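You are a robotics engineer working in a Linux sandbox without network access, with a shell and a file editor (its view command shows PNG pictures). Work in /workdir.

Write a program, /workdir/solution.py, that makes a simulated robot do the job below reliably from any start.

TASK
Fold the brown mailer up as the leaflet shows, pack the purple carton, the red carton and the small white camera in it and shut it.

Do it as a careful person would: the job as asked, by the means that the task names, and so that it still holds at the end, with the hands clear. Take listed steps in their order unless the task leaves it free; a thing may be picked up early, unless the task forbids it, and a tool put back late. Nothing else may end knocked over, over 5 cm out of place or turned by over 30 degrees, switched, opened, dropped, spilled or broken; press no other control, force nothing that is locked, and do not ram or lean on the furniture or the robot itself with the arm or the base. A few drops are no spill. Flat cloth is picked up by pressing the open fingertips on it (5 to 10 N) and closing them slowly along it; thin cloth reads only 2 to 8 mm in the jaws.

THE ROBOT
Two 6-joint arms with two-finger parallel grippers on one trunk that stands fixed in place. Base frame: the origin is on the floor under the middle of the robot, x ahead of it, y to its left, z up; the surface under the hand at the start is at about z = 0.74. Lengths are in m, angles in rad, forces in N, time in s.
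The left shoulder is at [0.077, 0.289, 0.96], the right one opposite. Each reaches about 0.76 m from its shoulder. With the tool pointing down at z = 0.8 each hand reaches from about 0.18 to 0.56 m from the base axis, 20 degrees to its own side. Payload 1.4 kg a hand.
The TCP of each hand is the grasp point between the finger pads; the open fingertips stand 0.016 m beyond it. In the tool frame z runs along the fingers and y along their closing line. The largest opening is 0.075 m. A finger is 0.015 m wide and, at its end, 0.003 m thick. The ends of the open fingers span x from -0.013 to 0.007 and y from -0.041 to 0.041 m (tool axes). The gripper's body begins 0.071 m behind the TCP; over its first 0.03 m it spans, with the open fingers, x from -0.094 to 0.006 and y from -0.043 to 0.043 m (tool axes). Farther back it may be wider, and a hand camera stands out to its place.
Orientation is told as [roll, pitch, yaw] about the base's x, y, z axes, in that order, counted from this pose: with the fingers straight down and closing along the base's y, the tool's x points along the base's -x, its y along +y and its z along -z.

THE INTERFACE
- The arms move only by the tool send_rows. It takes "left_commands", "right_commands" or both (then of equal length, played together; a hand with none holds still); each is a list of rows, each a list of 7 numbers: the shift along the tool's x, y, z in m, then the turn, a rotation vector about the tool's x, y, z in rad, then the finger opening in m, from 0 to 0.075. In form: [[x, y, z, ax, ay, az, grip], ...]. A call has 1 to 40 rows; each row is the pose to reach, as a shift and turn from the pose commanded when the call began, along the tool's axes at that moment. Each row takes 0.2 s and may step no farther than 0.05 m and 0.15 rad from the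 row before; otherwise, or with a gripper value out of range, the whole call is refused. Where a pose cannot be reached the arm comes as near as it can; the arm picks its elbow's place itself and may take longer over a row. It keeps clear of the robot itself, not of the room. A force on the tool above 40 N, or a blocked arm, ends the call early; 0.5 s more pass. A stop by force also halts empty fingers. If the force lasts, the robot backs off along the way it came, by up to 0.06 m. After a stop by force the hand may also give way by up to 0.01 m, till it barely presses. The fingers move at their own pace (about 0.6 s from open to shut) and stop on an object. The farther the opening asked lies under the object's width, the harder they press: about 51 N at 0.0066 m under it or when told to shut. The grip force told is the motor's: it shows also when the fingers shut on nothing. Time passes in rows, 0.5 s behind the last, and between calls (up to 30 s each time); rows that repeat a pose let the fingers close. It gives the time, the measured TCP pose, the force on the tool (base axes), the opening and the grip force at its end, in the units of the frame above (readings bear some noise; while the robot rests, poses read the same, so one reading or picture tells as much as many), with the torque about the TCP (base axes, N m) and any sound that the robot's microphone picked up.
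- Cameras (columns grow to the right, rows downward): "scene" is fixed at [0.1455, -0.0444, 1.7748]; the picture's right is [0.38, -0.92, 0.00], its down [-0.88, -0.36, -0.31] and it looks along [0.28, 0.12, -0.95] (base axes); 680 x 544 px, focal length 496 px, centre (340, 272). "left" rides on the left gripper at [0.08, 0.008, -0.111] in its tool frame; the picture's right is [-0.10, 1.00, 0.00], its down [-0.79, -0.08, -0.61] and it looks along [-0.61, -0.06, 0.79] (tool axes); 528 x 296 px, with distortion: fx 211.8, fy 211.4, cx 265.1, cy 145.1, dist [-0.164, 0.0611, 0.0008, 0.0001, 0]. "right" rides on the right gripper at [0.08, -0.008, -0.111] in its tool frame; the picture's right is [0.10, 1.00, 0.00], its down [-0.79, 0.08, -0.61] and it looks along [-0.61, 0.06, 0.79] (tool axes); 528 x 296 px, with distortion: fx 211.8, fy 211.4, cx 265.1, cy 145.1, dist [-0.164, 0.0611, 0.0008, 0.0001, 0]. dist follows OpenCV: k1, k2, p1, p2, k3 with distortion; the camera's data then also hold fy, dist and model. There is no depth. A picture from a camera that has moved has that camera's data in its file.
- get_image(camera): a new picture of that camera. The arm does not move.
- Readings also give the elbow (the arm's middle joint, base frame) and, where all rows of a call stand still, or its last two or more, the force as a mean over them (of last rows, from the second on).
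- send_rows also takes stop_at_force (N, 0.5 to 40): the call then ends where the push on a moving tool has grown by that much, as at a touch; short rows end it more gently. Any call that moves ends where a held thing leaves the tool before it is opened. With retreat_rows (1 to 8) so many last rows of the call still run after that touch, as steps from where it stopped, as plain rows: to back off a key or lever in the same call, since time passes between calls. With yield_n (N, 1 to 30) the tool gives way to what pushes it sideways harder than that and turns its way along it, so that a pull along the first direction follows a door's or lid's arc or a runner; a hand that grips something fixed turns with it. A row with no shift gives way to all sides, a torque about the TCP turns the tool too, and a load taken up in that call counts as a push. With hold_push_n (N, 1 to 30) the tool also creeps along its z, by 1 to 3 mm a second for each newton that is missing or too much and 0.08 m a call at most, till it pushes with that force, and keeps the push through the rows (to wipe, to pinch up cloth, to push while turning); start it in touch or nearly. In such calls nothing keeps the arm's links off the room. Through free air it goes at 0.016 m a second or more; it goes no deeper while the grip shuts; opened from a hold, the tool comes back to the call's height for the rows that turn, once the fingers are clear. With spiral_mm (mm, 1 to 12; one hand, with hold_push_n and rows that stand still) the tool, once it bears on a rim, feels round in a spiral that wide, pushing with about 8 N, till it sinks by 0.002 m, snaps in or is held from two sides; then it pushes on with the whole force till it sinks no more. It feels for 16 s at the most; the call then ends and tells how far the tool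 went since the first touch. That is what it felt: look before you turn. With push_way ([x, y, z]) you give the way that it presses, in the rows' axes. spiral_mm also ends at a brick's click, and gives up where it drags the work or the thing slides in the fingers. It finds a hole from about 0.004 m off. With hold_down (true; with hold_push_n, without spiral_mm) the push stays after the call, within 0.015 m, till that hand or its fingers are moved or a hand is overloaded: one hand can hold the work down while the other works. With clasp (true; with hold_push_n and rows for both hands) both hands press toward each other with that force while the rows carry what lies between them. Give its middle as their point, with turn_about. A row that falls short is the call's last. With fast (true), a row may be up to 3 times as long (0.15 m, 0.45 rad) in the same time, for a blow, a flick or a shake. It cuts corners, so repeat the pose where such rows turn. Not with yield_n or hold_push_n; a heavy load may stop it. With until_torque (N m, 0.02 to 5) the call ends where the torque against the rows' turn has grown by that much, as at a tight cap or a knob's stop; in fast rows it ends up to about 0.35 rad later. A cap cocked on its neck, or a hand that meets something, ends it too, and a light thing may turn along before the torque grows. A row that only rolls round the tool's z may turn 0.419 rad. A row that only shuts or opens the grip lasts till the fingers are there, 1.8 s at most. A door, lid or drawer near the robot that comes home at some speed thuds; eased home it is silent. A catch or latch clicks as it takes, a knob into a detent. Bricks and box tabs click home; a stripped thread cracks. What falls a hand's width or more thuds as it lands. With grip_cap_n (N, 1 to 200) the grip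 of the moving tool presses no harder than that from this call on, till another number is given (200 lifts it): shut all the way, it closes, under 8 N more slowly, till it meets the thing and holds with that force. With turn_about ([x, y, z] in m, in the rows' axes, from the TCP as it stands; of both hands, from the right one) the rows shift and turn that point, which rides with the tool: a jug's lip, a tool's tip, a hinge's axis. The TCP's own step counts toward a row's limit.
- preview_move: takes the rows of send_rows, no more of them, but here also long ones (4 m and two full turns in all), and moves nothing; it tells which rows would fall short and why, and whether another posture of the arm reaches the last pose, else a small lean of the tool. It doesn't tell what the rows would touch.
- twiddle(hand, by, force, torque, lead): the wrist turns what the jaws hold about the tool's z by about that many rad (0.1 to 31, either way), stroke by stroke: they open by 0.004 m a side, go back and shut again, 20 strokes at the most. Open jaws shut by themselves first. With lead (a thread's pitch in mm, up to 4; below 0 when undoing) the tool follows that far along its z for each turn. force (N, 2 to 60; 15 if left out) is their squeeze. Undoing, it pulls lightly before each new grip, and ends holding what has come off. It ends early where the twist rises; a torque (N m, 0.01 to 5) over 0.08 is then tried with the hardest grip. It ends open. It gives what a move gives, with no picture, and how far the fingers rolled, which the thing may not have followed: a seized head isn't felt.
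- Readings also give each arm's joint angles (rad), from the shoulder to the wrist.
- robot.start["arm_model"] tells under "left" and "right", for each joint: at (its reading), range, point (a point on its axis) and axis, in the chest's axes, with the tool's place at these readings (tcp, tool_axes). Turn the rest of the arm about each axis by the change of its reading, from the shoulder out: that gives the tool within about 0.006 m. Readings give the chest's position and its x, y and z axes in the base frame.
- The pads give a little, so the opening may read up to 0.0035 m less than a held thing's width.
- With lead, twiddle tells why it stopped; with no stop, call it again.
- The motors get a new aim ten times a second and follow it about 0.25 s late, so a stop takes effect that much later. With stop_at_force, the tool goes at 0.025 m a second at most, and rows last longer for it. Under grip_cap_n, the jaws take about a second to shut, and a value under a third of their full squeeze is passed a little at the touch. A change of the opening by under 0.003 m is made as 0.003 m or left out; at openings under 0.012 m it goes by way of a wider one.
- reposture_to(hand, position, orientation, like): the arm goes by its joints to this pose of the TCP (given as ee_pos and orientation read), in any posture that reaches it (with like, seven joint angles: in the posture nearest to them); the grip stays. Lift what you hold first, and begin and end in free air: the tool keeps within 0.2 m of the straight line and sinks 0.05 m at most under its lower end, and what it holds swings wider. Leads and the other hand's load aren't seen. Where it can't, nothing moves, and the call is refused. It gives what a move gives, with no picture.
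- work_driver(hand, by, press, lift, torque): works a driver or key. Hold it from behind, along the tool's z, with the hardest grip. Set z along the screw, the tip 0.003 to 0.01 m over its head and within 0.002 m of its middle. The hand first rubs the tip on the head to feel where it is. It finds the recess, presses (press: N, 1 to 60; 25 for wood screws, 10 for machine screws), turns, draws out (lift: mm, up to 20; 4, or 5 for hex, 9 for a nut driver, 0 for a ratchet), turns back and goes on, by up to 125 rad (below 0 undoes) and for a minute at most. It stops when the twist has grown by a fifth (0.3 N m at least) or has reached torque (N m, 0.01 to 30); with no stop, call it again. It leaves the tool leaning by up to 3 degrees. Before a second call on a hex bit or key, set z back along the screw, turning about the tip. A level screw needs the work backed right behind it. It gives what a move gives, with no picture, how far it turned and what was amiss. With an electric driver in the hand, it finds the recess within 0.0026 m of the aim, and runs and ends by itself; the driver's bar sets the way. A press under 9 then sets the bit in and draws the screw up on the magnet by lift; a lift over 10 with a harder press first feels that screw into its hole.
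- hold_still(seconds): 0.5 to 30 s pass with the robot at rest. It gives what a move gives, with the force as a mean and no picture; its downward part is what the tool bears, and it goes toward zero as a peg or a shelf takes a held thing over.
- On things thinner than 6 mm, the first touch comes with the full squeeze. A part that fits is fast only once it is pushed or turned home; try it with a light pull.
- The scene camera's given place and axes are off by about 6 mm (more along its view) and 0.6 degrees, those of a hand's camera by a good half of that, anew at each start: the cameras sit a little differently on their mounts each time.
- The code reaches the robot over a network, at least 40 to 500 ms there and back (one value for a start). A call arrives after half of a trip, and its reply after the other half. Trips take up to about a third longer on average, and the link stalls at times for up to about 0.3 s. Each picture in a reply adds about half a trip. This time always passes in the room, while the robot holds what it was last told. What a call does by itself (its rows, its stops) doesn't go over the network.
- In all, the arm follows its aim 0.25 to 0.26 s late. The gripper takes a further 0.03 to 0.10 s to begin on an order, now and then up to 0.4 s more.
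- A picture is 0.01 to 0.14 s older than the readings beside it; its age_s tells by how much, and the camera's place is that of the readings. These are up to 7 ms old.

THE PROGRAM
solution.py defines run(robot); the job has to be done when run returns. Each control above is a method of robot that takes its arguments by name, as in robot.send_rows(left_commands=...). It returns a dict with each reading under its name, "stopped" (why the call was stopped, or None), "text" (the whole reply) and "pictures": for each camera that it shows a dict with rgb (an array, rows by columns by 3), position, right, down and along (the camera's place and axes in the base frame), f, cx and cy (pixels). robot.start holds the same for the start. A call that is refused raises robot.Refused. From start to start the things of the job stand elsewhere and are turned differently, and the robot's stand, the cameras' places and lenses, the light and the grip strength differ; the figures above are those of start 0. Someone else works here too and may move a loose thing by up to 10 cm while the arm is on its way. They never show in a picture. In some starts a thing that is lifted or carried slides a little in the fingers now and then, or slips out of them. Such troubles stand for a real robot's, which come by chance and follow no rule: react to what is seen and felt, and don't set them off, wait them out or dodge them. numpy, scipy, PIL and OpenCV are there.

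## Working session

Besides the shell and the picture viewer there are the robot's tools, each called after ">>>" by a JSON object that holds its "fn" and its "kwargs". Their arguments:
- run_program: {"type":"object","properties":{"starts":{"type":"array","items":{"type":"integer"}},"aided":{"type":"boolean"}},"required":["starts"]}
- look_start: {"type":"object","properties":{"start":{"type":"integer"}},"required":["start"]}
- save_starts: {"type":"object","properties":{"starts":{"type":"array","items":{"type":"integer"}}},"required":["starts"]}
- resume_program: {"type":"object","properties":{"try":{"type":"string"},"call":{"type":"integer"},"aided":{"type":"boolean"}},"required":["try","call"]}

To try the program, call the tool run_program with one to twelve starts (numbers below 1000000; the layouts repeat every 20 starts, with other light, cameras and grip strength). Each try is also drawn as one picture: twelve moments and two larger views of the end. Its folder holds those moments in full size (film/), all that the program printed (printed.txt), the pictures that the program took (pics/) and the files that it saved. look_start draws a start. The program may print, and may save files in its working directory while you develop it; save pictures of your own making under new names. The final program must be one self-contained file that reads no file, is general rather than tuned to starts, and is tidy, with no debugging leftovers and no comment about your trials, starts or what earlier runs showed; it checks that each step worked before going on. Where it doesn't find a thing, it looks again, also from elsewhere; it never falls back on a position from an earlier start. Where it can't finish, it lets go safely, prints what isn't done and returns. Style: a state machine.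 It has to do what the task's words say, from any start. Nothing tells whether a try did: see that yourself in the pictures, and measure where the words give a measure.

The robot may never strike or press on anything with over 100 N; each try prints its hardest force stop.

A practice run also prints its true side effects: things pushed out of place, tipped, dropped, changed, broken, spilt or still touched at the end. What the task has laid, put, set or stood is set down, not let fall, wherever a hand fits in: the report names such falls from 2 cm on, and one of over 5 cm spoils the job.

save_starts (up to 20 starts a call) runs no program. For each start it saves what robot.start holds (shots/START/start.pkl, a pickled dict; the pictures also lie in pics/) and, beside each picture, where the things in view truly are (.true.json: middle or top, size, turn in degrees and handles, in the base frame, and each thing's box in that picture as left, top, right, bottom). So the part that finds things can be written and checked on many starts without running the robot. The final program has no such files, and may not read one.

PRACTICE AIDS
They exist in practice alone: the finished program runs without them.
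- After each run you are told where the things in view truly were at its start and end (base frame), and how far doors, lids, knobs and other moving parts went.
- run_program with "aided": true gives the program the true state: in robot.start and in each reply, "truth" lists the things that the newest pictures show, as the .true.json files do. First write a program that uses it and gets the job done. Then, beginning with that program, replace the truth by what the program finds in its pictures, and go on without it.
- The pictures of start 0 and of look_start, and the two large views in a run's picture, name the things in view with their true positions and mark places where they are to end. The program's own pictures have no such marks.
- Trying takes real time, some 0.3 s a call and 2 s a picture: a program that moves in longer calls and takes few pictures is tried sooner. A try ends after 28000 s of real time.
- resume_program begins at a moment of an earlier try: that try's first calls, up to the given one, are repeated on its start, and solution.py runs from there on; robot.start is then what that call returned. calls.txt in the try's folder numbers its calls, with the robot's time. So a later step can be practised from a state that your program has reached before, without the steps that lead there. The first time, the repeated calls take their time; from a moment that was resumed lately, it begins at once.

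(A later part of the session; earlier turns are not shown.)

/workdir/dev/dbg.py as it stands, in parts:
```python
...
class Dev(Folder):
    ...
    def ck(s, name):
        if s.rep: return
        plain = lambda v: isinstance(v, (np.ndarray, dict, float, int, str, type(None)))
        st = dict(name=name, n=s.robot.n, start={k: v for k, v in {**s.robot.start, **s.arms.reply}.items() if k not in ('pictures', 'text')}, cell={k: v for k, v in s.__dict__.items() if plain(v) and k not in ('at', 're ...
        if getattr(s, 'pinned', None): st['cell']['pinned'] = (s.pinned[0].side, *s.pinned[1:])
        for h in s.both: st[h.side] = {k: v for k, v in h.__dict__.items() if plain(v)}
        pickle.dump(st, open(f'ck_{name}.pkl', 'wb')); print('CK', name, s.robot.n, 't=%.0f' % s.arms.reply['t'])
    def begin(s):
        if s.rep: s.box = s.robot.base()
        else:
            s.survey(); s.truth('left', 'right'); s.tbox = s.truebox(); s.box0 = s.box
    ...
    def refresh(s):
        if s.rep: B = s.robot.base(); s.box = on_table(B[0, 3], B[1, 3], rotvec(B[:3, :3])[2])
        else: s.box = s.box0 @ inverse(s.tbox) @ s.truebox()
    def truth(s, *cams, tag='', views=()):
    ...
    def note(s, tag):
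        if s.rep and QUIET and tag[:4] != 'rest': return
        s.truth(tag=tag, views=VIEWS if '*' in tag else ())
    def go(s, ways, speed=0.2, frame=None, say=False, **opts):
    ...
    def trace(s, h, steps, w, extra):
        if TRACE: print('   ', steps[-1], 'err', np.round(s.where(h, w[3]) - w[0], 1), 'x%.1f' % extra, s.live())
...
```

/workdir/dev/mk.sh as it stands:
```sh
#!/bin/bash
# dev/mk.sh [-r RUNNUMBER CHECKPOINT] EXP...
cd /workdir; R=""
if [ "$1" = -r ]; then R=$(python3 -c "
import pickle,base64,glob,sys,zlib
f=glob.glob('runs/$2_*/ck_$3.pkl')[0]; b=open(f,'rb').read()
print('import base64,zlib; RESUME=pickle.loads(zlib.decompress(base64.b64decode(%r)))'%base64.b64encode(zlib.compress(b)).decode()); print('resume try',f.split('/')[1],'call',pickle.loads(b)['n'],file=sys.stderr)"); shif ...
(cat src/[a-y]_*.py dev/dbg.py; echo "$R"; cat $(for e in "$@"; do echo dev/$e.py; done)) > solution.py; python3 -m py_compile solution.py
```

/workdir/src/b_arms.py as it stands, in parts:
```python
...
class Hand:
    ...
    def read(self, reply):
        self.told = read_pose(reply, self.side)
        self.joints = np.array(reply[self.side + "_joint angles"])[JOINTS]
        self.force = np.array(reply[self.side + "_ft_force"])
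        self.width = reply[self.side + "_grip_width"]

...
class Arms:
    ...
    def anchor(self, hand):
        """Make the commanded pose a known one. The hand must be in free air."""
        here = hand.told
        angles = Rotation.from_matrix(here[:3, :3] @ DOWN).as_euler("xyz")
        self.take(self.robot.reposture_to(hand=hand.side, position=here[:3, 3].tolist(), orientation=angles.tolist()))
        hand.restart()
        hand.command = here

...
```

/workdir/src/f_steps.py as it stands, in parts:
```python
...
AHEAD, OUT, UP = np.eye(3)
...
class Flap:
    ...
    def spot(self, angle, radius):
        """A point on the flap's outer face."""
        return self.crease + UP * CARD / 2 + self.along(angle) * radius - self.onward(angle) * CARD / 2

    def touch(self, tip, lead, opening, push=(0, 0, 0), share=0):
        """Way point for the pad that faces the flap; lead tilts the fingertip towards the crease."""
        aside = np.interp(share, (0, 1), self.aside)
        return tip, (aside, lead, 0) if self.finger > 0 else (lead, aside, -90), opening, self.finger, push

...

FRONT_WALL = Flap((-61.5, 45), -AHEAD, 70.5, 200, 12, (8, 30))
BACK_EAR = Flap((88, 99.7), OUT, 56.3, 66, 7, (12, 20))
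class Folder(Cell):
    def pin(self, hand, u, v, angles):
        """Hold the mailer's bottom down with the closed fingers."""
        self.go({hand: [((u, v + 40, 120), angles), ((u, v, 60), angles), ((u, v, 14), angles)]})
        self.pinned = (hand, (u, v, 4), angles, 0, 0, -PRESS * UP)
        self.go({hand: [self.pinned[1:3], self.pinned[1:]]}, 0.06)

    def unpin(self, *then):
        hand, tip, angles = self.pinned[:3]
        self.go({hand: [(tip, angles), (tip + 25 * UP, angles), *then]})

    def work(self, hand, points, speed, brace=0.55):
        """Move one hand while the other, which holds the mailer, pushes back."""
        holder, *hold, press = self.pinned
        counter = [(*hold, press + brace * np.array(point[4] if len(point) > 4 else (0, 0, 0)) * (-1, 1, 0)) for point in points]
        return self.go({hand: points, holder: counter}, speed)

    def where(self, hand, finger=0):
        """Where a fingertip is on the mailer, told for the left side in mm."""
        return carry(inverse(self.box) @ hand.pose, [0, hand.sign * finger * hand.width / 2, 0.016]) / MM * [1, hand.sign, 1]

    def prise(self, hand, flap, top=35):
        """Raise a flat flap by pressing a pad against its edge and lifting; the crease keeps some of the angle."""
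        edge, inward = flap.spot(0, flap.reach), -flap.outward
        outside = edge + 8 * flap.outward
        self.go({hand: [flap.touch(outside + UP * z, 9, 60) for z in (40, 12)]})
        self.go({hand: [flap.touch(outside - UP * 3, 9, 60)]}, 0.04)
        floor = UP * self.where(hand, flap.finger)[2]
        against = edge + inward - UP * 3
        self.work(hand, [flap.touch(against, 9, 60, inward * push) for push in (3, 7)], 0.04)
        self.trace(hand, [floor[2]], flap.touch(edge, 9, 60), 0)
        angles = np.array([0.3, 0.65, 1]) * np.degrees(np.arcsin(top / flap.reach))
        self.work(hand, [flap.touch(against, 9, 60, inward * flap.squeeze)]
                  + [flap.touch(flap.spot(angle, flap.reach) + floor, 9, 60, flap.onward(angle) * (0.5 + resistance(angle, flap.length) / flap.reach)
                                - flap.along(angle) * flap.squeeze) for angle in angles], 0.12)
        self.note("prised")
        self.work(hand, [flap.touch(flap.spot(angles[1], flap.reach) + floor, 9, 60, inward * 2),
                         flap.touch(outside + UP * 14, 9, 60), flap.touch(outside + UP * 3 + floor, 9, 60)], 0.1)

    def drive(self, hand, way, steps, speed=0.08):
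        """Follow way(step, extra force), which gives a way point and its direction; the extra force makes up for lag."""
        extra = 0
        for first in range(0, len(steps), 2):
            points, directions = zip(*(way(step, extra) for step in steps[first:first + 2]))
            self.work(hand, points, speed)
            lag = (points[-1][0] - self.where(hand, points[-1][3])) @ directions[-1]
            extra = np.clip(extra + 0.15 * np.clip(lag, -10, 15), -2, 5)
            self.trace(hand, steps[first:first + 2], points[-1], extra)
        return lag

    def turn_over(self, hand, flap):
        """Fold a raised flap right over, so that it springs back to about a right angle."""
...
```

```bash
cd /workdir && cat src/d_calib.py dev/rep.py dev/r3.py dev/q.sh
```

```text
# ---------------------------------------------------------------- pictures

class View:
    """A picture with the place of its camera."""

    def __init__(self, picture, hand=None):
        self.rgb, self.hand = picture["rgb"], hand
        self.focal = np.array([picture["f"], picture.get("fy", picture["f"])])
        self.centre = np.array([picture["cx"], picture["cy"]])
        self.dist = np.array(picture.get("dist", np.zeros(5)))
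        u, _, v = np.linalg.svd(np.array([picture["right"], picture["down"], picture["along"]]).T)
        self.given = pose(picture["position"], u @ v)
        if hand:
            self.joints, self.width = hand.joints + hand.bend(hand.joints, hand.heading), hand.width
            self.seat = inverse(hand.chain.forward(hand.joints)) @ self.given
        self.place = self.expected()
        logs = np.log(cv2.GaussianBlur(self.rgb.astype(np.float32), (0, 0), 0.8) + 4)
        self.light = logs.mean(axis=2)
        self.warmth = logs @ np.float32([1, -1.5, 0.5])     # higher on card than on the table, in light and shade
        self.free = ~self.own_gripper()

    def expected(self):
        if not self.hand:
            return self.given
        return self.hand.chain.forward(self.joints + self.hand.offset) @ self.seat @ nudge(self.hand.mount)

    def project(self, points, place=None):
        local = carry(inverse(self.place if place is None else place), points)
        depth = np.maximum(local[..., 2], 1e-3)
        x, y = local[..., 0] / depth, local[..., 1] / depth
        k1, k2, p1, p2, _ = self.dist
        r2 = np.minimum(x * x + y * y, 9.0)
        scale = 1 + k1 * r2 + k2 * r2 * r2
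        flat = np.stack([x * scale + 2 * p1 * x * y + p2 * (r2 + 2 * x * x),
                         y * scale + p1 * (r2 + 2 * y * y) + 2 * p2 * x * y], axis=-1)
        return np.clip(flat * self.focal + self.centre, -5000, 5000)

    def shows(self, pixels):
        """Which of these pixels are in the picture and not on the camera's own gripper."""
        seen = np.all((pixels > 6) & (pixels < np.array(self.free.shape[::-1]) - 6), axis=-1)
        seen[seen] = self.free[pixels[seen, 1].astype(int), pixels[seen, 0].astype(int)]
        return seen

    def own_gripper(self):
        """Mask of the pixels that the camera's own gripper covers."""
        mask = np.zeros(self.rgb.shape[:2], np.uint8)
        if self.hand:
            for sign in (1, -1):
                finger = np.array([(7, 0, 16), (7, 3, 16), (-8, 0, 16), (7, 0, -70), (7, 27, -60), (-94, 0, -60),
                                   (-94, 25, -60), (7, 27, -75)]) * MM
                pixels = self.project((finger + [0, self.width / 2, 0]) * [1, sign, 1], self.seat @ nudge(self.hand.mount))
                cv2.fillConvexPoly(mask, cv2.convexHull(pixels.astype(np.int32)), 1)
            mask[222:, 130:400] = 1
            mask = cv2.dilate(mask, np.ones((17, 17), np.uint8))
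        return mask > 0


def blank_rim():
    """Points along the rim of the flat blank, and their outward directions."""
    outlines = [(outline / MM).astype(np.float32) for *_, outline in PANELS.values()]
    points, normals = [], []
    for outline in outlines:
        for a, b in zip(outline, np.roll(outline, -1, axis=0)):
            count = max(1, int(np.linalg.norm(b - a) / 4))
            normal = unit([b[1] - a[1], a[0] - b[0]])
            for point in a + (b - a) * ((np.arange(count) + 0.5) / count)[:, None]:
                if all(cv2.pointPolygonTest(other, tuple(point + normal * out), False) < 0
                       for other in outlines for out in (2, 5, 8)):
                    points.append([*point, CARD])
                    normals.append([*normal, 0])
    return np.array(points) * MM, np.array(normals)


RIM, RIM_OUT = blank_rim()
STEP_KERNEL = np.r_[np.linspace(0.4, 1, 8), 0, -np.linspace(1, 0.4, 8)] / 5.6


def find_steps(image, pixels, normals, radius, highest):
    """Offset along each normal, and height, of the best downward step in an image."""
    along = np.arange(-radius - 4, radius + 4.01, 0.5)
    tangents = normals[:, ::-1] * [-1, 1]
    profile = 0
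    for aside in (-2, 0, 2):
        line = (pixels + aside * tangents)[:, None] + normals[:, None] * along[:, None]
        profile = profile + map_coordinates(image, [line[..., 1], line[..., 0]], order=1, mode="nearest") / 3
    steps = np.lib.stride_tricks.sliding_window_view(profile, len(STEP_KERNEL), axis=1) @ STEP_KERNEL
    steps[steps > highest] = 0
    along = along[8:-8]
    best = (steps * np.exp(-(along / radius) ** 2 / 2)).argmax(axis=1)
    height = steps[np.arange(len(best)), best]
    weight = np.maximum(steps - 0.7 * height[:, None], 0) * (np.abs(along - along[best][:, None]) < 2.1)
    return (weight * along).sum(axis=1) / (weight.sum(axis=1) + 1e-9), height


def search_blank(view):
    """Rough pose of the flat blank as this picture has it, and the share of its rim that shows there."""
    cell, reach = 0.004, 4
    xs, ys = np.arange(-0.1, 0.95, cell), np.arange(-0.6, 0.7, cell)
    ground = np.stack([*np.meshgrid(xs, ys, indexing="ij"), np.full((len(xs), len(ys)), TABLE)], axis=-1)
    pixels = view.project(ground).astype(np.float32)
    warmth = cv2.GaussianBlur(cv2.remap(view.warmth, pixels[..., 0], pixels[..., 1], cv2.INTER_LINEAR), (0, 0), 1)
    seen = view.shows(pixels)
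    steps = []
    for angle in np.arange(16) * np.pi / 8:
        shift = np.round(np.array([np.cos(angle), np.sin(angle)]) * reach).astype(int)
        step = np.roll(warmth, shift, (0, 1)) - np.roll(warmth, -shift, (0, 1))
        valid = np.roll(seen, shift, (0, 1)) & np.roll(seen, -shift, (0, 1))
        steps.append(np.where(valid, np.where(step < 0.17, np.clip(step / 0.06, -0.5, 1), 0) - 0.2, 0).astype(np.float32))
    rows, columns = slice(65, 175), slice(90, 230)      # where the mailer's middle may lie
    best = (-1, None)
    for yaw in np.radians(np.arange(-45, 46, 3)):
        cells = np.round(RIM[::2] @ rot_z(yaw).T / cell).astype(int)
        ways = np.round((np.arctan2(RIM_OUT[::2, 1], RIM_OUT[::2, 0]) + yaw) * 8 / np.pi).astype(int) % 16
        score = sum(steps[way][rows.start + i:rows.stop + i, columns.start + j:columns.stop + j]
                    for (i, j, _), way in zip(cells, ways)) / len(cells)
        i, j = np.unravel_index(score.argmax(), score.shape)
        if score[i, j] > best[0]:
            best = (score[i, j], on_table(xs[rows][i], ys[columns][j], yaw))
    return best[::-1]


def fit_to_blank(view, blank):
    """The camera's place in the frame of the flat blank, how sure that is, and the number of rim points that agree."""
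    start = inverse(blank) @ view.place
    change = np.zeros(6)
    for radius in (14, 14, 10, 7, 5, 4, 3, 3):
        place = start @ nudge(change)
        pixels = view.project(RIM, place)
        tangents = view.project(RIM + np.cross(RIM_OUT, [0, 0, MM]), place) - pixels
        normals = tangents[:, ::-1] * [1, -1] / (np.linalg.norm(tangents, axis=1)[:, None] + 1e-9)
        normals *= np.sign(((view.project(RIM + RIM_OUT * MM, place) - pixels) * normals).sum(axis=1))[:, None]
        seen = view.shows(pixels)
        offsets, heights = find_steps(view.warmth, pixels, normals, radius, 0.16)
        seen &= heights > 0.03
        slopes = np.stack([((view.project(RIM, start @ nudge(change + d * 1e-4)) - pixels) * normals).sum(axis=1) / 1e-4
                           for d in np.eye(6)], axis=1)
        prior = np.diag(1 / np.repeat([0.01, 0.05], 3) ** 2) * radius ** 2 / 4
        weights = seen * 1.0
        for _ in range(6):
            knowledge = slopes.T @ (weights[:, None] * slopes)
            step = np.linalg.solve(knowledge + prior, slopes.T @ (weights * offsets) - prior @ change)
            misses = offsets - slopes @ step
            weights = seen / (1 + (4 * misses / radius) ** 2)
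        change += step
    spread = np.linalg.inv(knowledge / 9 + prior * 0.01)
    return start @ nudge(change), spread, int((seen & (np.abs(misses) < 1)).sum())


FINGERTIP = np.array([6, 0.7, 16]) * MM       # the corner that stands highest in the hand's picture


def find_fingertips(views):
    """Pixels of the two fingertips, which stay dark in all of a hand's pictures."""
    view = views[0]
    bright = np.max([cv2.GaussianBlur(v.rgb[..., 0].astype(np.float32), (0, 0), 0.6) for v in views], axis=0)
    found = []
    for sign in (1, -1):
        point = (FINGERTIP + [0, view.width / 2, 0]) * [1, sign, 1]
        left, top = np.round(view.project(point, view.seat)).astype(int) - 20
        patch = cv2.resize(bright[top:top + 52, left:left + 40], None, fx=4, fy=4, interpolation=cv2.INTER_CUBIC)
        dark = np.percentile(patch[-40:], 15)
        rows = np.percentile(patch[:80], 30)
        _, labels = cv2.connectedComponents((patch < 0.55 * dark + 0.45 * rows).astype(np.uint8))
        counts = np.bincount(labels[-8:].ravel(), minlength=2)
        ys, xs = np.nonzero(labels == 1 + counts[1:].argmax())
        if len(ys) > 500 and ys.min() > 4:
            apex = np.array([xs[ys < ys.min() + 6].mean(), ys.min()])
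            found.append((point, (apex + 0.5) / 4 - 0.5 + [left, top]))
    return found


def calibrate(hands, sightings, blank):
    """Fit joint offsets, camera mounts and the blank's pose to the sightings of the blank. Returns that pose."""
    tips = {hand: find_fingertips([view for view, *_ in sightings if view.hand is hand]) for hand in hands}
    seats = {view.hand: view for view, *_ in sightings}
    weights = [np.linalg.inv(np.linalg.cholesky(spread + np.diag(np.repeat([0.001, 0.002], 3) ** 2)))
               for _, _, spread in sightings]
    usual = np.r_[[0.1, 0.1, 0.3], np.tile(np.repeat([0.03, 0.03, 0.003, 0.006], 3), len(hands))]

    def apply(values):
        for hand, part in zip(hands, values[3:].reshape(-1, 12)):
            hand.offset, hand.mount = part[:6], part[6:]
        return blank @ nudge([values[0], values[1], 0, 0, 0, values[2]])

    def misses(scaled):
        base = apply(scaled * usual)
        result = [scaled]
        result += [weight @ gap(view.expected(), base @ place) for (view, place, _), weight in zip(sightings, weights)]
        result += [(pixel - seats[hand].project(point, seats[hand].seat @ nudge(hand.mount))) / 0.7
                   for hand in hands for point, pixel in tips[hand]]
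        return np.concatenate(result)

    return apply(least_squares(misses, np.zeros(len(usual)), loss="soft_l1", f_scale=2, ftol=1e-4).x * usual)
"""Own physics replica with a mock of the robot's interface (no pictures)."""
import sys, os, pickle, mujoco, numpy as np, cv2
from scipy.spatial import ConvexHull
G = {}
for f in ('a_base', 'c_model'): exec(open(f'/workdir/src/{f}.py').read(), G)
globals().update({k: v for k, v in G.items() if not k.startswith('__')})
ST = pickle.load(open('/workdir/shots/0/start.pkl', 'rb'))
KP = np.array([80, 80, 80, 10, 10, 10.]); FR = np.array([0.005, 0.014, 0.010, 0.008, 0.008, 0.009])
def S(a): return ' '.join('%.5f' % x for x in np.ravel(a))
def quat(R): return Rotation.from_matrix(R).as_quat()[[3, 0, 1, 2]]
def boxpts(x, y, z): return np.array([[a, b, c] for a in x for b in y for c in z], float)
def cyl(c, ax, r, h):
    ax = unit(ax); a = unit(np.cross(ax, [.3, .5, .8])); b = np.cross(ax, a)
    return np.array([np.array(c) + s * h * ax + r * (np.cos(t) * a + np.sin(t) * b) for s in (1, -1) for t in np.arange(10) * np.pi / 5])
def fsec(z, x0): t = 3 + (16 - z) * 22 / 84; return [(6.5 if z < 10 else 5.5, 0, z), (6.5 if z < 10 else 5.5, t, z), (x0, 0, z), (x0, min(t, 3 + (16 - z) * .12), z)]
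FING = [np.array(fsec(16, -5) + fsec(0, -12)), np.array(fsec(0, -12) + fsec(-8, -27) + fsec(-38, -55) + fsec(-58, -94) + fsec(-68, -94))]
BODY = {'rail': boxpts((-94, 6), (-43, 43), (-85, -70)), 'cyl': cyl((-44, 0, -141), (0, 0, 1), 31, 56), 'cam': boxpts((72, 102), (-20, 20), (-136, -106)), 'brk': boxpts((-14, 80), (-12, 12), (-140, -125))}
from scipy.optimize import nnls
def hulldist(A, B):
    c = A.mean(0); M = np.zeros((5, len(A) + len(B))); M[:3, :len(A)] = (A - c).T; M[:3, len(A):] = (c - B).T; M[3, :len(A)] = 10; M[4, len(A):] = 10
    return nnls(M, np.array([0, 0, 0, 10., 10]), maxiter=500)[1]
class Refused(Exception): pass
class Rep:
    Refused = Refused
    def __init__(s, box=(.35, .03, 0), angles={}, k=1.4, mu=.36, muc=.4, items=None, earbase=True, yt=-.358, xt=.353):
        s.meshes = {}; s.col = {}; s.ch = {h: Chain(ST['arm_model'][h], np.array([0, 0, .96])) for h in SIDES}
        def geom(name, pts, col, extra=''):
            s.meshes[name] = np.array(pts); s.col[name] = col; return f'<geom name="{name}" type="mesh" mesh="{name}" {extra}/>'
        def panel(n):
            par, pt, ax, o = PANELS[n]; o = o.copy(); c = o.mean(0)
            if n == 'front': o = o[[0, 1, 2, -1]]
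            if par: o[:2] += np.cross(ax, [0, 0, 1])[:2] * -.0004
            L = np.linalg.norm(o[1] - o[0]); kk = k * L
            j = '<freejoint name="box"/>' if not par else f'<joint name="{n}" pos="{S(pt)}" axis="{S(ax)}" stiffness="{kk}" frictionloss="{kk * 10 * DEG}" damping="{kk * .02}" armature="1e-4" range="-2.0 3.1" solreffriction=".004 1" solimpfriction=".999 .9999 .001"/>'
            g = geom(n, [[*p, z] for p in o for z in (0, CARD * MM)], (110, 160, 205), f'density="190" friction="{muc}" contype="2" conaffinity="7"')
            return f'<body name="{n}">{j}{g}' + ''.join(panel(m) for m in PANELS if PANELS[m][0] == n) + '</body>'
        def arm(h):
            ch = s.ch[h]; x = ''; T = ch.tool; P = ch.points; A = ch.axes; rob = 'contype="4" conaffinity="7" mass="0" friction="1" priority="2"'; c = h[0].upper()
            for i, m in enumerate((.5, 1.2, 1., .45, .4, .7)):
                com = (P[i] + P[i + 1]) / 2 if i < 5 else carry(T, [-.03, 0, -.1])
                x += f'<body name="{h}{i}" gravcomp="1"><inertial pos="{S(com)}" mass="{m}" diaginertia="{S([m * .002] * 3)}"/><joint name="{h}{i}" pos="{S(P[i])}" axis="{S(A[i])}" armature="{.03 if i < 3 else .004}" frictionloss="{KP[i] * FR[i]}" solreffriction=".004 1" solimpfriction=".999 .9999 .001"/>'
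                if i == 2: x += geom(c + 'fore', cyl((P[2] + P[3]) / 2 + [0, 0, .03], P[3] - P[2], .035, .13), (230, 230, 230), rob)
                if i == 3: x += geom(c + 'j4', cyl(P[3], A[3], .032, .035), (90, 90, 90), rob) + geom(c + 'j5', cyl(P[4] + unit(P[4] - P[5]) * [1, 1, 0] * .03, A[4], .03, .03), (90, 90, 90), rob)
            for n, p in BODY.items(): x += geom(c + n, carry(T, p * MM), (70, 70, 70), rob)
            for sg in (1, -1):
                x += f'<body name="{h}f{sg}" gravcomp="1"><inertial pos="{S(T[:3, 3])}" mass=".05" diaginertia="1e-5 1e-5 1e-5"/><joint name="{h}f{sg}" type="slide" axis="{S(T[:3, 1] * sg)}" range="0 .0375" armature=".3" damping="60"/>'
                x += ''.join(geom(f'{c}{"tip" if i == 0 else "fin"}{"+" if sg * SIDES[h] > 0 else "-"}', carry(T, p * [1, sg, 1] * MM), (60, 60, 60) if i else (40, 40, 120), rob) for i, p in enumerate(FING)) + '</body>'
            return x + '</body>' * 6
        st = 'contype="1" conaffinity="6"'
        w = f'<geom name="table" type="plane" size="2 2 .1" pos="0 0 .74" friction="{mu}" priority="1" {st}/>' + geom('shelf', boxpts((-.075, .17), (-.44, .44), (.8, .855)), (120, 120, 120), st)
        w += geom('shirts', boxpts((xt - .115, xt + .115), (yt - .095, yt + .095), (.74, .782)), (60, 60, 200), st) + geom('bottles', boxpts((xt + .127, xt + .215), (yt - .043, yt + .103), (.74, .824)), (90, 160, 90), st)
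        w += geom('tray', boxpts((xt - .123, xt + .123), (yt + .677, yt + .94), (.74, .775)), (40, 80, 120), st) + geom('teal', boxpts((xt - .06, xt + .08), (yt + .72, yt + .9), (.74, .84)), (130, 130, 20), st)
        w += geom('leaflet', np.array([[xt + a, yt + b, c] for a, c in ((.28, .74), (.43, .995), (.43, .74)) for b in (.51, .94)]), (220, 220, 220), st)
        for n, (p, sz) in (items or {}).items():
            w += f'<body name="{n}" pos="{S([p[0], p[1], TABLE + sz[2] / 2])}" euler="0 0 {p[2]}"><freejoint/>' + geom(n, boxpts(*[(-a / 2, a / 2) for a in sz]), (160, 60, 160), 'contype="2" conaffinity="7" mass=".04" friction=".5"') + '</body>'
        w += panel('base') + arm('left') + arm('right')
        act = ''.join(f'<position joint="{h}{i}" kp="{KP[i]}" kv="{KP[i] * .07}"/>' for h in SIDES for i in range(6)) + ''.join(f'<position joint="{h}f1" kp="15000" forcerange="-100 100"/>' for h in SIDES)
        eq = ''.join(f'<joint joint1="{h}f1" joint2="{h}f-1" solref=".004 1" solimp=".99 .999 .001"/>' for h in SIDES)
        ex = ''.join(f'<exclude body1="{h}{a}" body2="{h}{b}"/>' for h in SIDES for a, b in [(2, 5), (3, 5), ('f1', 'f-1'), (3, 'f1'), (3, 'f-1')])
        ex += ''.join(f'<exclude body1="base" body2="{h} {e} ear"/>' for h in SIDES for e in ('front', 'back') if not earbase)
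        ex += ''.join(f'<exclude body1="{h} outer" body2="{h} inner"/>' for h in SIDES)
        ms = ''.join(f'<mesh name="{n}" vertex="{S(p)}"/>' for n, p in s.meshes.items())
        s.m = m = mujoco.MjModel.from_xml_string(f'<mujoco><compiler angle="radian"/><option timestep=".002" integrator="implicitfast" cone="elliptic" impratio="10"/><default><geom solref=".005 1" solimp=".98 .995 .0005"/></default><asset>{ms}</asset><worldbody>{w}</worldbody><actuator>{act}</actuator><equality>{eq}</equality><contact>{ex}</contact></mujoco>')
        s.d = d = mujoco.MjData(m); s.names = [n for n in PANELS if n != 'base']; s.qa = np.array([m.joint(n).qposadr[0] for n in s.names])
        s.ja = {h: np.array([m.joint(f'{h}{i}').qposadr[0] for i in range(6)]) for h in SIDES}
        d.joint('box').qpos = [box[0], box[1], TABLE, *quat(rot_z(box[2] * DEG))]
        a = np.array([angles.get(n, angles.get(n.split(' ', 1)[-1], 0)) for n in s.names]) * DEG; d.qpos[s.qa] = a; m.qpos_spring[s.qa] = a - np.clip(a, -9 * DEG, 9 * DEG)
        s.q = {h: s.ch[h].at.copy() for h in SIDES}; s.cmd = {h: s.ch[h].tool.copy() for h in SIDES}; s.g = {h: .075 for h in SIDES}; s.gn = dict(s.g); s.err = {h: np.eye(4) for h in SIDES}
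        for h in SIDES:
            for sg in (1, -1): d.joint(f'{h}f{sg}').qpos = .0375
        s.u = np.zeros(12); s.cons = {}; s.gaps = {}; s.peak = np.zeros((2, len(s.names))); s.latched = set(); s.frames = []; s.hull = {n: ConvexHull(p) for n, p in s.meshes.items()}
        for h in SIDES:
            s.cmd[h] = pose([.27, SIDES[h] * .26, 1.0], DOWN); s.q[h] = s.ch[h].solve(s.cmd[h], s.ch[h].at); d.qpos[s.ja[h]] = s.q[h] - s.ch[h].at
        s.u = np.r_[[d.qpos[s.ja[h]] for h in SIDES]].ravel(); s.run(.1); s.start = dict(s.reply(), arm_model=ST['arm_model']); s.clear()
    def near(s):
        m = s.m
        if not hasattr(s, 'pairs'):
            L, R, T = [[n for n in s.meshes if f(n)] for f in (lambda n: n[0] == 'L', lambda n: n[0] == 'R', lambda n: n in ('shelf', 'shirts', 'bottles', 'tray', 'teal', 'leaflet'))]
            s.pairs = [(a, b, .025 if any(x[1:] in ('j4', 'j5', 'fore') for x in (a, b)) else .010) for a in L for b in R] + [(a, b, .012) for a in L + R for b in T]
            s.pid = np.array([(m.geom(a).id, m.geom(b).id) for a, b, _ in s.pairs]); s.d2 = mujoco.MjData(m); s.arm = [n for n in L + R if n[1:4] != 'tip']
        s.d2.qpos[:] = s.d.qpos
        for h in SIDES: s.d2.qpos[s.ja[h]] = s.q[h] - s.ch[h].at
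        mujoco.mj_kinematics(m, s.d2); a, b = s.pid.T
        for d in (s.d, s.d2):
            P = {}
            for i in np.nonzero(np.linalg.norm(d.geom_xpos[a] - d.geom_xpos[b], axis=1) < m.geom_rbound[a] + m.geom_rbound[b] + .025)[0]:
                x, y, lim = s.pairs[i]
                if d is s.d2 and y[0] != 'R' and y != 'shelf': continue
                for n in (x, y):
                    if n not in P: P[n] = s.pts(n, d); P[n] = (P[n], P[n].min(0), P[n].max(0))
                if max((P[x][1] - P[y][2]).max(), (P[y][1] - P[x][2]).max()) > lim: continue
                g = hulldist(P[x][0], P[y][0]); key = x + '~' + y
                if g < lim: s.gaps[key] = min(s.gaps.get(key, 99), g * 1000)
        for n in s.arm:
            g = s.pts(n)[:, 2].min() - TABLE
            if g < (.004 if 'fin' in n else .012): s.gaps[n + '~table'] = min(s.gaps.get(n + '~table', 99), g * 1000)
    def pts(s, n, d=None):
        b = (d or s.d).body(s.m.geom(n).bodyid[0]); return s.meshes[n] @ b.xmat.reshape(3, 3).T + b.xpos
    def clear(s): s.cons = {}; s.gaps = {}; s.peak[:] = s.d.qpos[s.qa]
    def run(s, dur, q0=None):
        m, d = s.m, s.d; n = int(round(dur / .02)); q1 = np.r_[[s.q[h] - s.ch[h].at for h in SIDES]].ravel(); f = np.zeros(6)
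        for i in range(n):
            s.u += .13 * ((q1 if q0 is None else q0 + (q1 - q0) * (i + 1) / n) - s.u); d.ctrl[:12] = s.u
            for j, h in enumerate(SIDES): s.gn[h] += np.clip(s.g[h] - s.gn[h], -.0025, .0025); d.ctrl[12 + j] = s.gn[h] / 2
            mujoco.mj_step(m, d, 10); a = d.qpos[s.qa]; p = m.qpos_spring[s.qa]
            p = np.clip(p, np.where(a > 25 * DEG, np.maximum(.565 * (a - 25 * DEG), 0), a - 41 * DEG), a + 41 * DEG)
            for h in SIDES:
                ix = [s.names.index(f'{h} {x}') for x in ('outer', 'top', 'inner')]
                if abs(a[ix[0]] / DEG - 90) < 8 and abs(a[ix].sum() / DEG - 270) < 6: s.latched.add(h)
                if h in s.latched: p[ix] = np.pi / 2; m.jnt_stiffness[[m.joint(s.names[k]).id for k in ix]] = 1.5
            m.qpos_spring[s.qa] = p; s.peak = np.array([np.minimum(s.peak[0], a), np.maximum(s.peak[1], a)])
            if i % 10 == 9: s.near()
            if i % 2 == 0:
                for k in range(d.ncon):
                    g1, g2 = d.contact.geom[k]
                    if g1 == 0 and m.geom_contype[g2] == 2: continue
                    mujoco.mj_contactForce(m, d, k, f)
                    if f[0] > .15: key = '/'.join(sorted((m.geom(g1).name, m.geom(g2).name))); s.cons[key] = max(s.cons.get(key, 0), f[0])
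    def reply(s):
        r = dict(stopped=None, t=s.d.time, text='')
        for h in SIDES:
            ch = s.ch[h]; q = s.d.qpos[s.ja[h]] + ch.at; T, J = ch.jacobian(q); F = -np.linalg.solve(J.T, KP * (s.q[h] - q))
            r.update({h + '_ee_pos': T[:3, 3], h + '_orientation': Rotation.from_matrix(T[:3, :3] @ DOWN).as_euler('xyz'), h + '_joint angles': np.insert(q, 2, 0), h + '_ft_force': F[:3], h + '_grip_width': 2 * s.d.joint(h + 'f1').qpos[0]})
        return r
    def send_rows(s, left_commands=None, right_commands=None, **kw):
        rows = {h: r for h, r in (('left', left_commands), ('right', right_commands)) if r}; c0 = dict(s.cmd)
        for i in range(len(next(iter(rows.values())))):
            q0 = np.r_[[s.q[h] - s.ch[h].at for h in SIDES]].ravel()
            for h, r in rows.items(): s.cmd[h] = c0[h] @ nudge(np.array(r[i][:6])); s.q[h] = s.ch[h].solve(s.cmd[h], s.q[h]); s.g[h] = r[i][6]
            s.run(.2, q0)
        s.run(.6); return s.reply()
    def reposture_to(s, hand, position, orientation):
        s.cmd[hand] = pose(position, Rotation.from_euler('xyz', orientation).as_matrix() @ DOWN); s.q[hand] = s.ch[hand].solve(s.cmd[hand], s.q[hand]); s.run(.4); return s.reply()
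    def hold_still(s, seconds): s.run(seconds); return s.reply()
    def base(s): b = s.d.body('base'); return pose(b.xpos, b.xmat.reshape(3, 3))
    def angles(s): return dict(zip(s.names, s.d.qpos[s.qa] / DEG))
    def report(s):
        sh = lambda n: n.replace('left ', 'l').replace('right ', 'r').replace('front ear', 'FE').replace('back ear', 'BE')
        B = s.base(); rv = rotvec(B[:3, :3]) / DEG; a = s.d.qpos[s.qa] / DEG; lo, hi = s.peak / DEG
        t = ' '.join(f'{sh(n)}={x:.0f}' + (f'[{l:.0f}..{u:.0f}]' if max(u - x, x - l) > 4 and (u - x > 4 and x - l > 4 or True) else '') for n, x, l, u in zip(s.names, a, lo, hi) if u - l > 2)
        t = f'    box {B[0, 3] * 1000:.0f} {B[1, 3] * 1000:.0f} z{(B[2, 3] - TABLE) * 1000:.0f} yaw {rv[2]:.0f} | {t} | ' + ' '.join(f'{sh(k)}:{v:.0f}' for k, v in s.cons.items() if not (k[1:4] == 'tip' and k.endswith('/base') and v < 30)) + ''.join(f' !{k}={v:.0f}' for k, v in s.gaps.items()) + (f' LATCHED {s.latched}' if s.latched else '')
        s.clear(); return t
    def draw(s, az, el, size=330, span=.42, at=(0, 0, .08)):
        az, el = az * DEG, el * DEG; f = -np.array([np.cos(el) * np.cos(az), np.cos(el) * np.sin(az), np.sin(el)]); r = unit(np.cross(f, [0, 0, 1.])); dn = np.cross(f, r)
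        c = s.base()[:3, 3] * [1, 1, 0] + [0, 0, TABLE] + at; im = np.full((size, size, 3), 245, np.uint8); zb = np.full((size, size), 1e9); X, Y = np.meshgrid(np.arange(size), np.arange(size))
        for n, p in s.meshes.items():
            if n in ('shelf', 'leaflet', 'teal') and el < 60 * DEG: continue
            b = s.d.body(s.m.geom(n).bodyid[0]); R = b.xmat.reshape(3, 3); V = (p @ R.T + b.xpos - c) @ np.array([r, dn, f]).T * size / span + [size / 2, size / 2, 0]
            for tri, eq in zip(s.hull[n].simplices, s.hull[n].equations):
                N = np.array([r, dn, f]) @ R @ eq[:3]
                if N[2] > -1e-3: continue
                mk = np.zeros((size, size), np.uint8); cv2.fillConvexPoly(mk, np.round(V[tri, :2]).astype(np.int32), 1); ys, xs = np.nonzero(mk)
                z = np.clip(V[tri[0], 2] - (N[0] * (xs - V[tri[0], 0]) + N[1] * (ys - V[tri[0], 1])) / N[2], V[tri, 2].min(), V[tri, 2].max()); ok = z < zb[ys, xs]
                zb[ys[ok], xs[ok]] = z[ok]; im[ys[ok], xs[ok]] = np.clip(np.array(s.col[n]) * (.8 + .45 * N @ [-.45, -.6, -.5]) + 15, 0, 255)
        e = cv2.Laplacian(np.minimum(zb, 600).astype(np.float32), cv2.CV_32F); im[e > 2.5] = 0
        return im
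    def snap(s, *views, tag='', **kw):
        for v in views or ((200, 35),): im = s.draw(*v, **kw); cv2.putText(im, tag, (3, 12), 0, .45, (200, 0, 0)); s.frames.append(im)
    def save(s, cols=4):
        if s.frames:
            fr = s.frames + [s.frames[0] * 0] * (-len(s.frames) % cols); cv2.imwrite('/workdir/tmp/a.png', np.vstack([np.hstack(fr[i:i + cols]) for i in range(0, len(fr), cols)]))
def load(*extra):
    import glob
    g = {}; os.chdir('/workdir/tmp')
    for f in sorted(glob.glob('/workdir/src/[a-y]_*.py')) + ['/workdir/dev/dbg.py'] + [f'/workdir/dev/{e}.py' for e in extra]: exec(compile(open(f).read(), f, 'exec'), g)
    g['print'] = print; g['PLAY'][:] = 0; g['Hand'].bend = lambda s, j, h: np.zeros(6); return g
def one(a):
    import io, contextlib, traceback
    i, spec = a; out = io.StringIO()
    with contextlib.redirect_stdout(out):
        g = load(sys.argv[1]); su = dict(g.get('SETUP', {})); b = list(su.get('box', (.355, .03, 0)))
        for kv in spec.split(','):
            if '=' not in kv: b[1] = float(kv)
            elif kv[:2] == 'x=': b[0] = float(kv[2:])
            elif kv[:4] == 'yaw=': b[2] = float(kv[4:])
            elif kv[0].isupper(): g[kv.split('=')[0]] = eval(kv.split('=')[1])
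            else: su[kv.split('=')[0]] = eval(kv.split('=')[1])
        su.update(box=b); su.setdefault('yt', b[1] - .39); r = Rep(**su); print('==', spec)
        try: g['run'](r)
        except g['Trouble'] as e: print('TROUBLE', e, [f.lineno for f in traceback.extract_tb(e.__traceback__) if 'src/f' in f.filename or 'dev/r' in f.filename][1:])
        finally:
            if i == 0: r.save(g.get('COLS', 4))
if __name__ == '__main__':
    with multiprocessing.Pool(2) as p:
        for o in p.imap(one, list(enumerate(sys.argv[2:] or ['0.04']))): print(o, end='')
SETUP=dict(box=(.369,.04,0)); FIRST=0; VIEWS=((150,35),)
def run(robot):
    c=Dev(robot); c.begin(); h,o=c.both[::-1] if FIRST else c.both
    c.go({h:[((0,170,150),(0,20,-60),60)],o:[((0,150,150),(0,20,0),0)]})
    c.pin(o,20,15,(0,35,0)); c.go({h:[((-110,105,90),(4,12,-90),60,-1)]})
    c.prise(h,FRONT_WALL); c.note('set'); c.turn_over(h,FRONT_WALL); c.note('rest'); c.refresh()
    c.fold_front_ear(h); c.note('rest*'); c.refresh()
    c.go({h:[((20,160,100),(8,15,-40),60,1)]})
    c.prise(h,BACK_EAR,28); c.note('set'); c.turn_over(h,BACK_EAR); c.note('rest*')
#!/bin/bash
# static queries: dev/q.sh <<EOF ... (st.py preloaded)
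cd /workdir; (echo "import sys; sys.path.insert(0,'/workdir/dev'); from st import *"; cat) > tmp/q_$$.py; python3 tmp/q_$$.py; rm tmp/q_$$.py
```

View /workdir/start0/pics/000_scene.png

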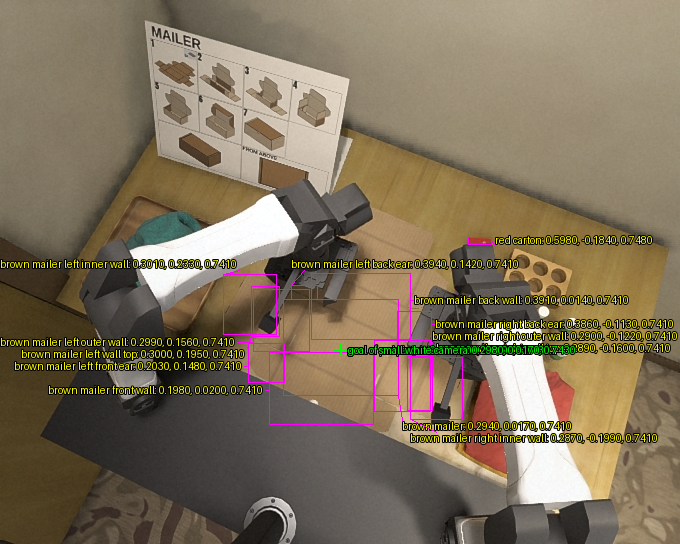

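```bash
cd /workdir && python3 - <<'EOF'
s=open('src/f_steps.py').read()
a=s.index('        floor = UP * self.where(hand, flap.finger)[2]'); b=s.index('    def drive(')
s=s[:a]+'''        against = edge + inward
        self.work(hand, [flap.touch(against - 3 * UP, 9, 60, inward * push) for push in (3, 7)], 0.04)
        self.work(hand, [flap.touch(against, 9, 60, inward * flap.squeeze)], 0.04)
        self.trace(hand, [0], flap.touch(edge, 9, 60), 0)
        high = flap.spot(np.degrees(np.arcsin(top / flap.reach)), flap.reach)
        self.work(hand, [flap.touch(against + 14 * UP, 9, 60, inward * flap.squeeze + UP),
                         flap.touch(high, 9, 60, inward * 0.9 * flap.squeeze - UP)], 0.12)
        self.trace(hand, [1], flap.touch(high, 9, 60), 0)
        self.work(hand, [flap.touch(high + 3 * UP, 9, 60, inward), flap.touch(outside + UP * top, 9, 60),
                         flap.touch(outside + UP * 4, 9, 60)], 0.12)

'''+s[b:]
s=s.replace("70.5, 200, 12,","70.5, 200, 13,")
open('src/f_steps.py','w').write(s)
EOF
cat > dev/e14.py <<'EOF'
SETUP=dict(box=(.369,.002,0)); TRACE=True
def run(robot):
    c=Dev(robot); h,o=c.both
    if not c.at: c.begin(); c.go({c.left:[((0,170,150),(0,20,-60),60)],c.right:[((0,150,150),(0,20,0),60)]})
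    c.pin(o,20,15,(0,35,0)); c.go({h:[((-110,105,90),(4,12,-90),60,-1)]}); c.truth('left','right')
    for i in range(4):
        c.prise(h,FRONT_WALL); c.note('set'); c.refresh()
        if c.tr.get('front wall',c.tr.get('front'))['now']>3.5: break
    else: return c.unpin()
    c.ck('set'); c.turn_over(h,FRONT_WALL); c.note('rest'); c.refresh(); c.ck('front')
EOF
python3 dev/rep.py e14 0.002 | cut -c1-200; dev/mk.sh -r 020 flat e14
```

```text
== 0.002
     box 369 2 z-0 yaw 0 |  | 
    0 err [3.  2.5 1.4] x0.0     box 371 2 z-0 yaw -1 |  | Ltip-/table:12 Ltip-/front:13
    1 err [6.2 3.6 3.4] x0.0     box 372 3 z-0 yaw -2 | front=32[0..32] | Rtip+/base:33 Ltip-/front:14
set     box 372 3 z-0 yaw -2 | front=10[10..32] | Ltip-/front:11
    23 err [ 0.8 -5.3  2.3] x-0.4     box 372 3 z-0 yaw -2 | front=20[10..20] | Ltip-/front:3
    45 err [ 1.1 -6.3  3.2] x-0.8     box 372 3 z-0 yaw -2 | front=43[20..43] | Ltip-/front:4
    67 err [ 1.5 -7.3  3.4] x-1.2     box 372 3 z-0 yaw -2 | front=68[43..68] | Ltip-/front:4
    89 err [-3.7 -6.7  1.7] x-0.7     box 372 3 z-0 yaw -2 | front=85[68..85] | Ltip-/front:5
    111 err [-1.2 -6.4  2.5] x-0.4     box 373 3 z-0 yaw -2 | front=109[85..109] | Ltip-/front:6
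    133 err [-0.3 -6.3  2.8] x-0.1     box 373 3 z-0 yaw -2 | front=131[109..131] | Ltip-/front:7 rFE/router:0
    155 err [-2.  -6.5  6.8] x1.0     box 373 3 z-0 yaw -2 | front=148[131..148] lFE=-24[-24..0] rFE=-24[-24..-0] | Ltip-/front:16 rFE/router:8 lFE/louter:8 base/lFE:80 base/rFE:80
    174 err [ 0.3 -6.7  6.7] x2.0     box 373 3 z-0 yaw -2 | front=169[148..169] lFE=-82[-82..-24] rFE=-82[-82..-24] | base/lFE:90 base/rFE:90 Ltip-/front:18
over*     box 373 3 z-0 yaw -2 |  | 
rest     box 373 3 z-0 yaw -2 | front=90[90..169] lFE=-50[-82..-50] rFE=-50[-82..-50] | base/lFE:63 base/rFE:63 Ltip-/front:15resume try 020_start11 call 23
```

>>> {"fn": "resume_program", "kwargs": {"try": "020_start11", "call": 23, "aided": true}}

```text
start 11: the program ran to its end; ended at 61 s after 42 calls; force stops 0; side effects: none; picture: runs/023_start11/film.png
truly, at the start (base frame, m): brown mailer middle [0.369, 0.002, 0.741], turned -92.0 degrees; purple carton middle [0.495, -0.225, 0.748], turned -86.0 degrees; brown mailer inside top [0.373, 0.002, 0.743], turned -92.0 degrees; red carton middle [0.634, -0.232, 0.748], turned -119.0 degrees; small white camera middle [0.483, 0.225, 0.754], turned -85.0 degrees; brown mailer right wall top middle [0.363, -0.176, 0.741], turned to 0.0 degrees (shut 90.0, open 0.0); brown mailer right inner wall middle [0.362, -0.214, 0.741], turned to 0.0 degrees (shut 90.0, open 0.0); brown mailer left front ear middle [0.277, 0.133, 0.741], turned to -0.0 degrees (shut 90.0, open 0.0); brown mailer right outer wall middle [0.364, -0.137, 0.741], turned to 0.0 degrees (shut 90.0, open 0.0); brown mailer left outer wall middle [0.373, 0.141, 0.741], turned to 0.0 degrees (shut 90.0, open 0.0); brown mailer left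 wall top middle [0.375, 0.18, 0.741], turned to 0.0 degrees (shut 90.0, open 0.0); brown mailer left inner wall middle [0.376, 0.218, 0.741], turned to 0.0 degrees (shut 90.0, open 0.0); brown mailer right front ear middle [0.269, -0.122, 0.741], turned to -0.0 degrees (shut 90.0, open 0.0); brown mailer right back ear middle [0.46, -0.129, 0.741], turned to 0.0 degrees (shut 90.0, open 0.0); brown mailer front wall middle [0.272, 0.005, 0.741], turned to 0.0 degrees (shut 90.0, open 0.0); travel bottle middle [0.495, -0.32, 0.782], turned -115.0 degrees
truly, at the end (base frame, m): brown mailer middle [0.398, -0.009, 0.742], turned -104.0 degrees; purple carton middle [0.495, -0.225, 0.748], turned -86.0 degrees; brown mailer inside top [0.402, -0.01, 0.743], turned -104.0 degrees; red carton middle [0.634, -0.232, 0.748], turned -119.0 degrees; small white camera middle [0.539, 0.205, 0.754], turned -101.0 degrees; brown mailer front wall middle [0.304, 0.013, 0.742], turned to 0.0 degrees (shut 90.0, open 0.0); brown mailer back wall middle [0.493, -0.032, 0.742], turned to -0.0 degrees (shut 90.0, open 0.0); brown mailer left front ear middle [0.335, 0.137, 0.742], turned to 0.0 degrees (shut 90.0, open 0.0); brown mailer right outer wall middle [0.366, -0.145, 0.742], turned to 0.0 degrees (shut 90.0, open 0.0); brown mailer right back ear middle [0.461, -0.156, 0.742], turned to 0.1 degrees (shut 90.0, open 0.0); brown mailer right wall top middle [0.357, -0.182, 0.742], turned to 0.0 degrees (shut 90.0, open 0.0); brown mailer right front ear middle [0.275, -0.111, 0.742], turned to 0.0 degrees (shut 90.0, open 0.0); brown mailer left outer wall middle [0.431, 0.126, 0.742], turned to 0.1 degrees (shut 90.0, open 0.0); brown mailer left back ear middle [0.521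, 0.092, 0.742], turned to 0.1 degrees (shut 90.0, open 0.0); brown mailer lid middle [0.585, -0.054, 0.741], turned to -0.0 degrees (shut 90.0, open 0.0); brown mailer left wall top middle [0.44, 0.164, 0.742], turned to 0.1 degrees (shut 90.0, open 0.0)
truly, parts that move: brown mailer right wall top turns from 90 (shut) to 0 (open) degrees: 0 at the start, 0 to 0 on the way, 0 at the end; brown mailer right inner wall turns from 90 (shut) to 0 (open) degrees: 0 at the start, 0 to 0 on the way, 0 at the end; brown mailer left front ear turns from 90 (shut) to 0 (open) degrees: -0 at the start, -0 to -0 on the way, 0 at the end; brown mailer right outer wall turns from 90 (shut) to 0 (open) degrees: 0 at the start, 0 to 0.1 on the way, 0 at the end; brown mailer left outer wall turns from 90 (shut) to 0 (open) degrees: 0 at the start, 0 to 0.2 on the way, 0.1 at the end; brown mailer left wall top turns from 90 (shut) to 0 (open) degrees: 0 at the start, 0 to 0.1 on the way, 0.1 at the end; brown mailer left inner wall turns from 90 (shut) to 0 (open) degrees: 0 at the start, 0 to 0 on the way, -0 at the end; brown mailer right front ear turns from 90 (shut) to 0 (open) degrees: -0 at the start, -0 to -0 on the way, 0 at the end
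```

```bash
cd /workdir && cut -c1-170 $(ls -d runs/* | tail -1)/out.txt
```

```text
    0 err [3.8 4.1 5.5] x0.0  box [0.369, 0.002, 0.741] -92.0 t0
    1 err [ 71.9 -22.   25.8] x0.0  box [0.373, 0.001, 0.741] -94.0 t0
set    box [0.373, 0.001, 0.741] -94.0 0 
    0 err [12.9  5.9  6. ] x0.0  box [0.38, -0.002, 0.741] -96.0 t0
    1 err [ 77.  -25.5  29.4] x0.0  box [0.381, -0.003, 0.741] -97.0 t0
set    box [0.381, -0.003, 0.741] -97.0 0 
    0 err [4.7 5.1 5.5] x0.0  box [0.381, -0.003, 0.741] -97.0 t0
    1 err [ 82.1 -25.5  32.5] x0.0  box [0.389, -0.007, 0.741] -100.0 t0
set    box [0.389, -0.007, 0.741] -100.0 0 
    0 err [12.2  3.6  6. ] x0.0  box [0.395, -0.009, 0.741] -103.0 t0
    1 err [ 88.7 -26.8  37.1] x0.0  box [0.397, -0.01, 0.741] -104.0 t0
set    box [0.397, -0.01, 0.741] -104.0 0 
```

```bash
cd /workdir && cut -c1-170 runs/020_start11/out.txt; tail -5 runs/020_start11/calls.txt | cut -c1-150
cat > dev/e15.py <<'EOF'
SETUP=dict(box=(.369,.002,0),angles={'front':7}); TRACE=True
def run(robot):
    c=Dev(robot); h,o=c.both
    if not c.at: c.begin(); c.go({c.left:[((0,170,150),(0,20,-60),60)],c.right:[((0,150,150),(0,20,0),60)]})
    else:
        for x in c.both: x.read(robot.start); x.grip=x.width; c.arms.anchor(x)
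        c.truth('left','right',tag='start'); c.refresh()
    c.pin(o,0,15,(0,35,0)); F=FRONT_WALL; out=F.spot(0,79)
    c.go({h:[F.touch(out+UP*z,9,60) for z in (40,12)]}); c.go({h:[F.touch(out+UP*2,9,60)]},.04); c.ck('set')
    c.turn_over(h,F); c.note('rest'); c.refresh(); c.ck('front')
EOF
dev/mk.sh -r 020 pinned e15
```

```text
CK flat 23 t=21
CK pinned 27 t=27
-- 9 8 8 0.12
[-141.3   47.7    3.7] [-131.    48.9    4.3] [-129.6   49.1    4.9] [-9.2  0.4  2.6] None
 [-124   45   33] err [29.4 -4.5  6.1] F [ 0.7 -0.6 -0.9] w60  box [0.369, 0.002, 0.741] -92.0 t0 
 box [0.369, 0.002, 0.741] -92.0 t0
-- 9 8 11 0.12
[-139.9   49.2    3.9] [-130.1   50.4    4.1] [-128.2   51.2    5.3] [-12.7   3.4   1.3] None
 [-124   45   33] err [-0.5  5.9 -4.9] F [-11.    2.3  -2.4] w61 front=18 box [0.37, 0.002, 0.741] -92.0 t0 
front=2 box [0.37, 0.002, 0.741] -92.0 t0
-- 9 8 14 0.12
[-140.    48.4    3.8] [-130.1   49.2    4.5] [-123.2   52.7    5.4] [-13.    3.9   0.6] None
 [-124   45   33] err [ 7.7  6.5 -2.5] F [-12.3   3.8  -0.9] w61 front=24 box [0.374, 0.0, 0.741] -94.0 t0 
front=7 box [0.374, 0.0, 0.741] -94.0 t0
45 44.8 s send_rows
46 45.9 s send_rows
47 47.4 s send_rows
48 47.5 s get_image
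49 49.3 s send_rowsresume try 020_start11 call 27
```

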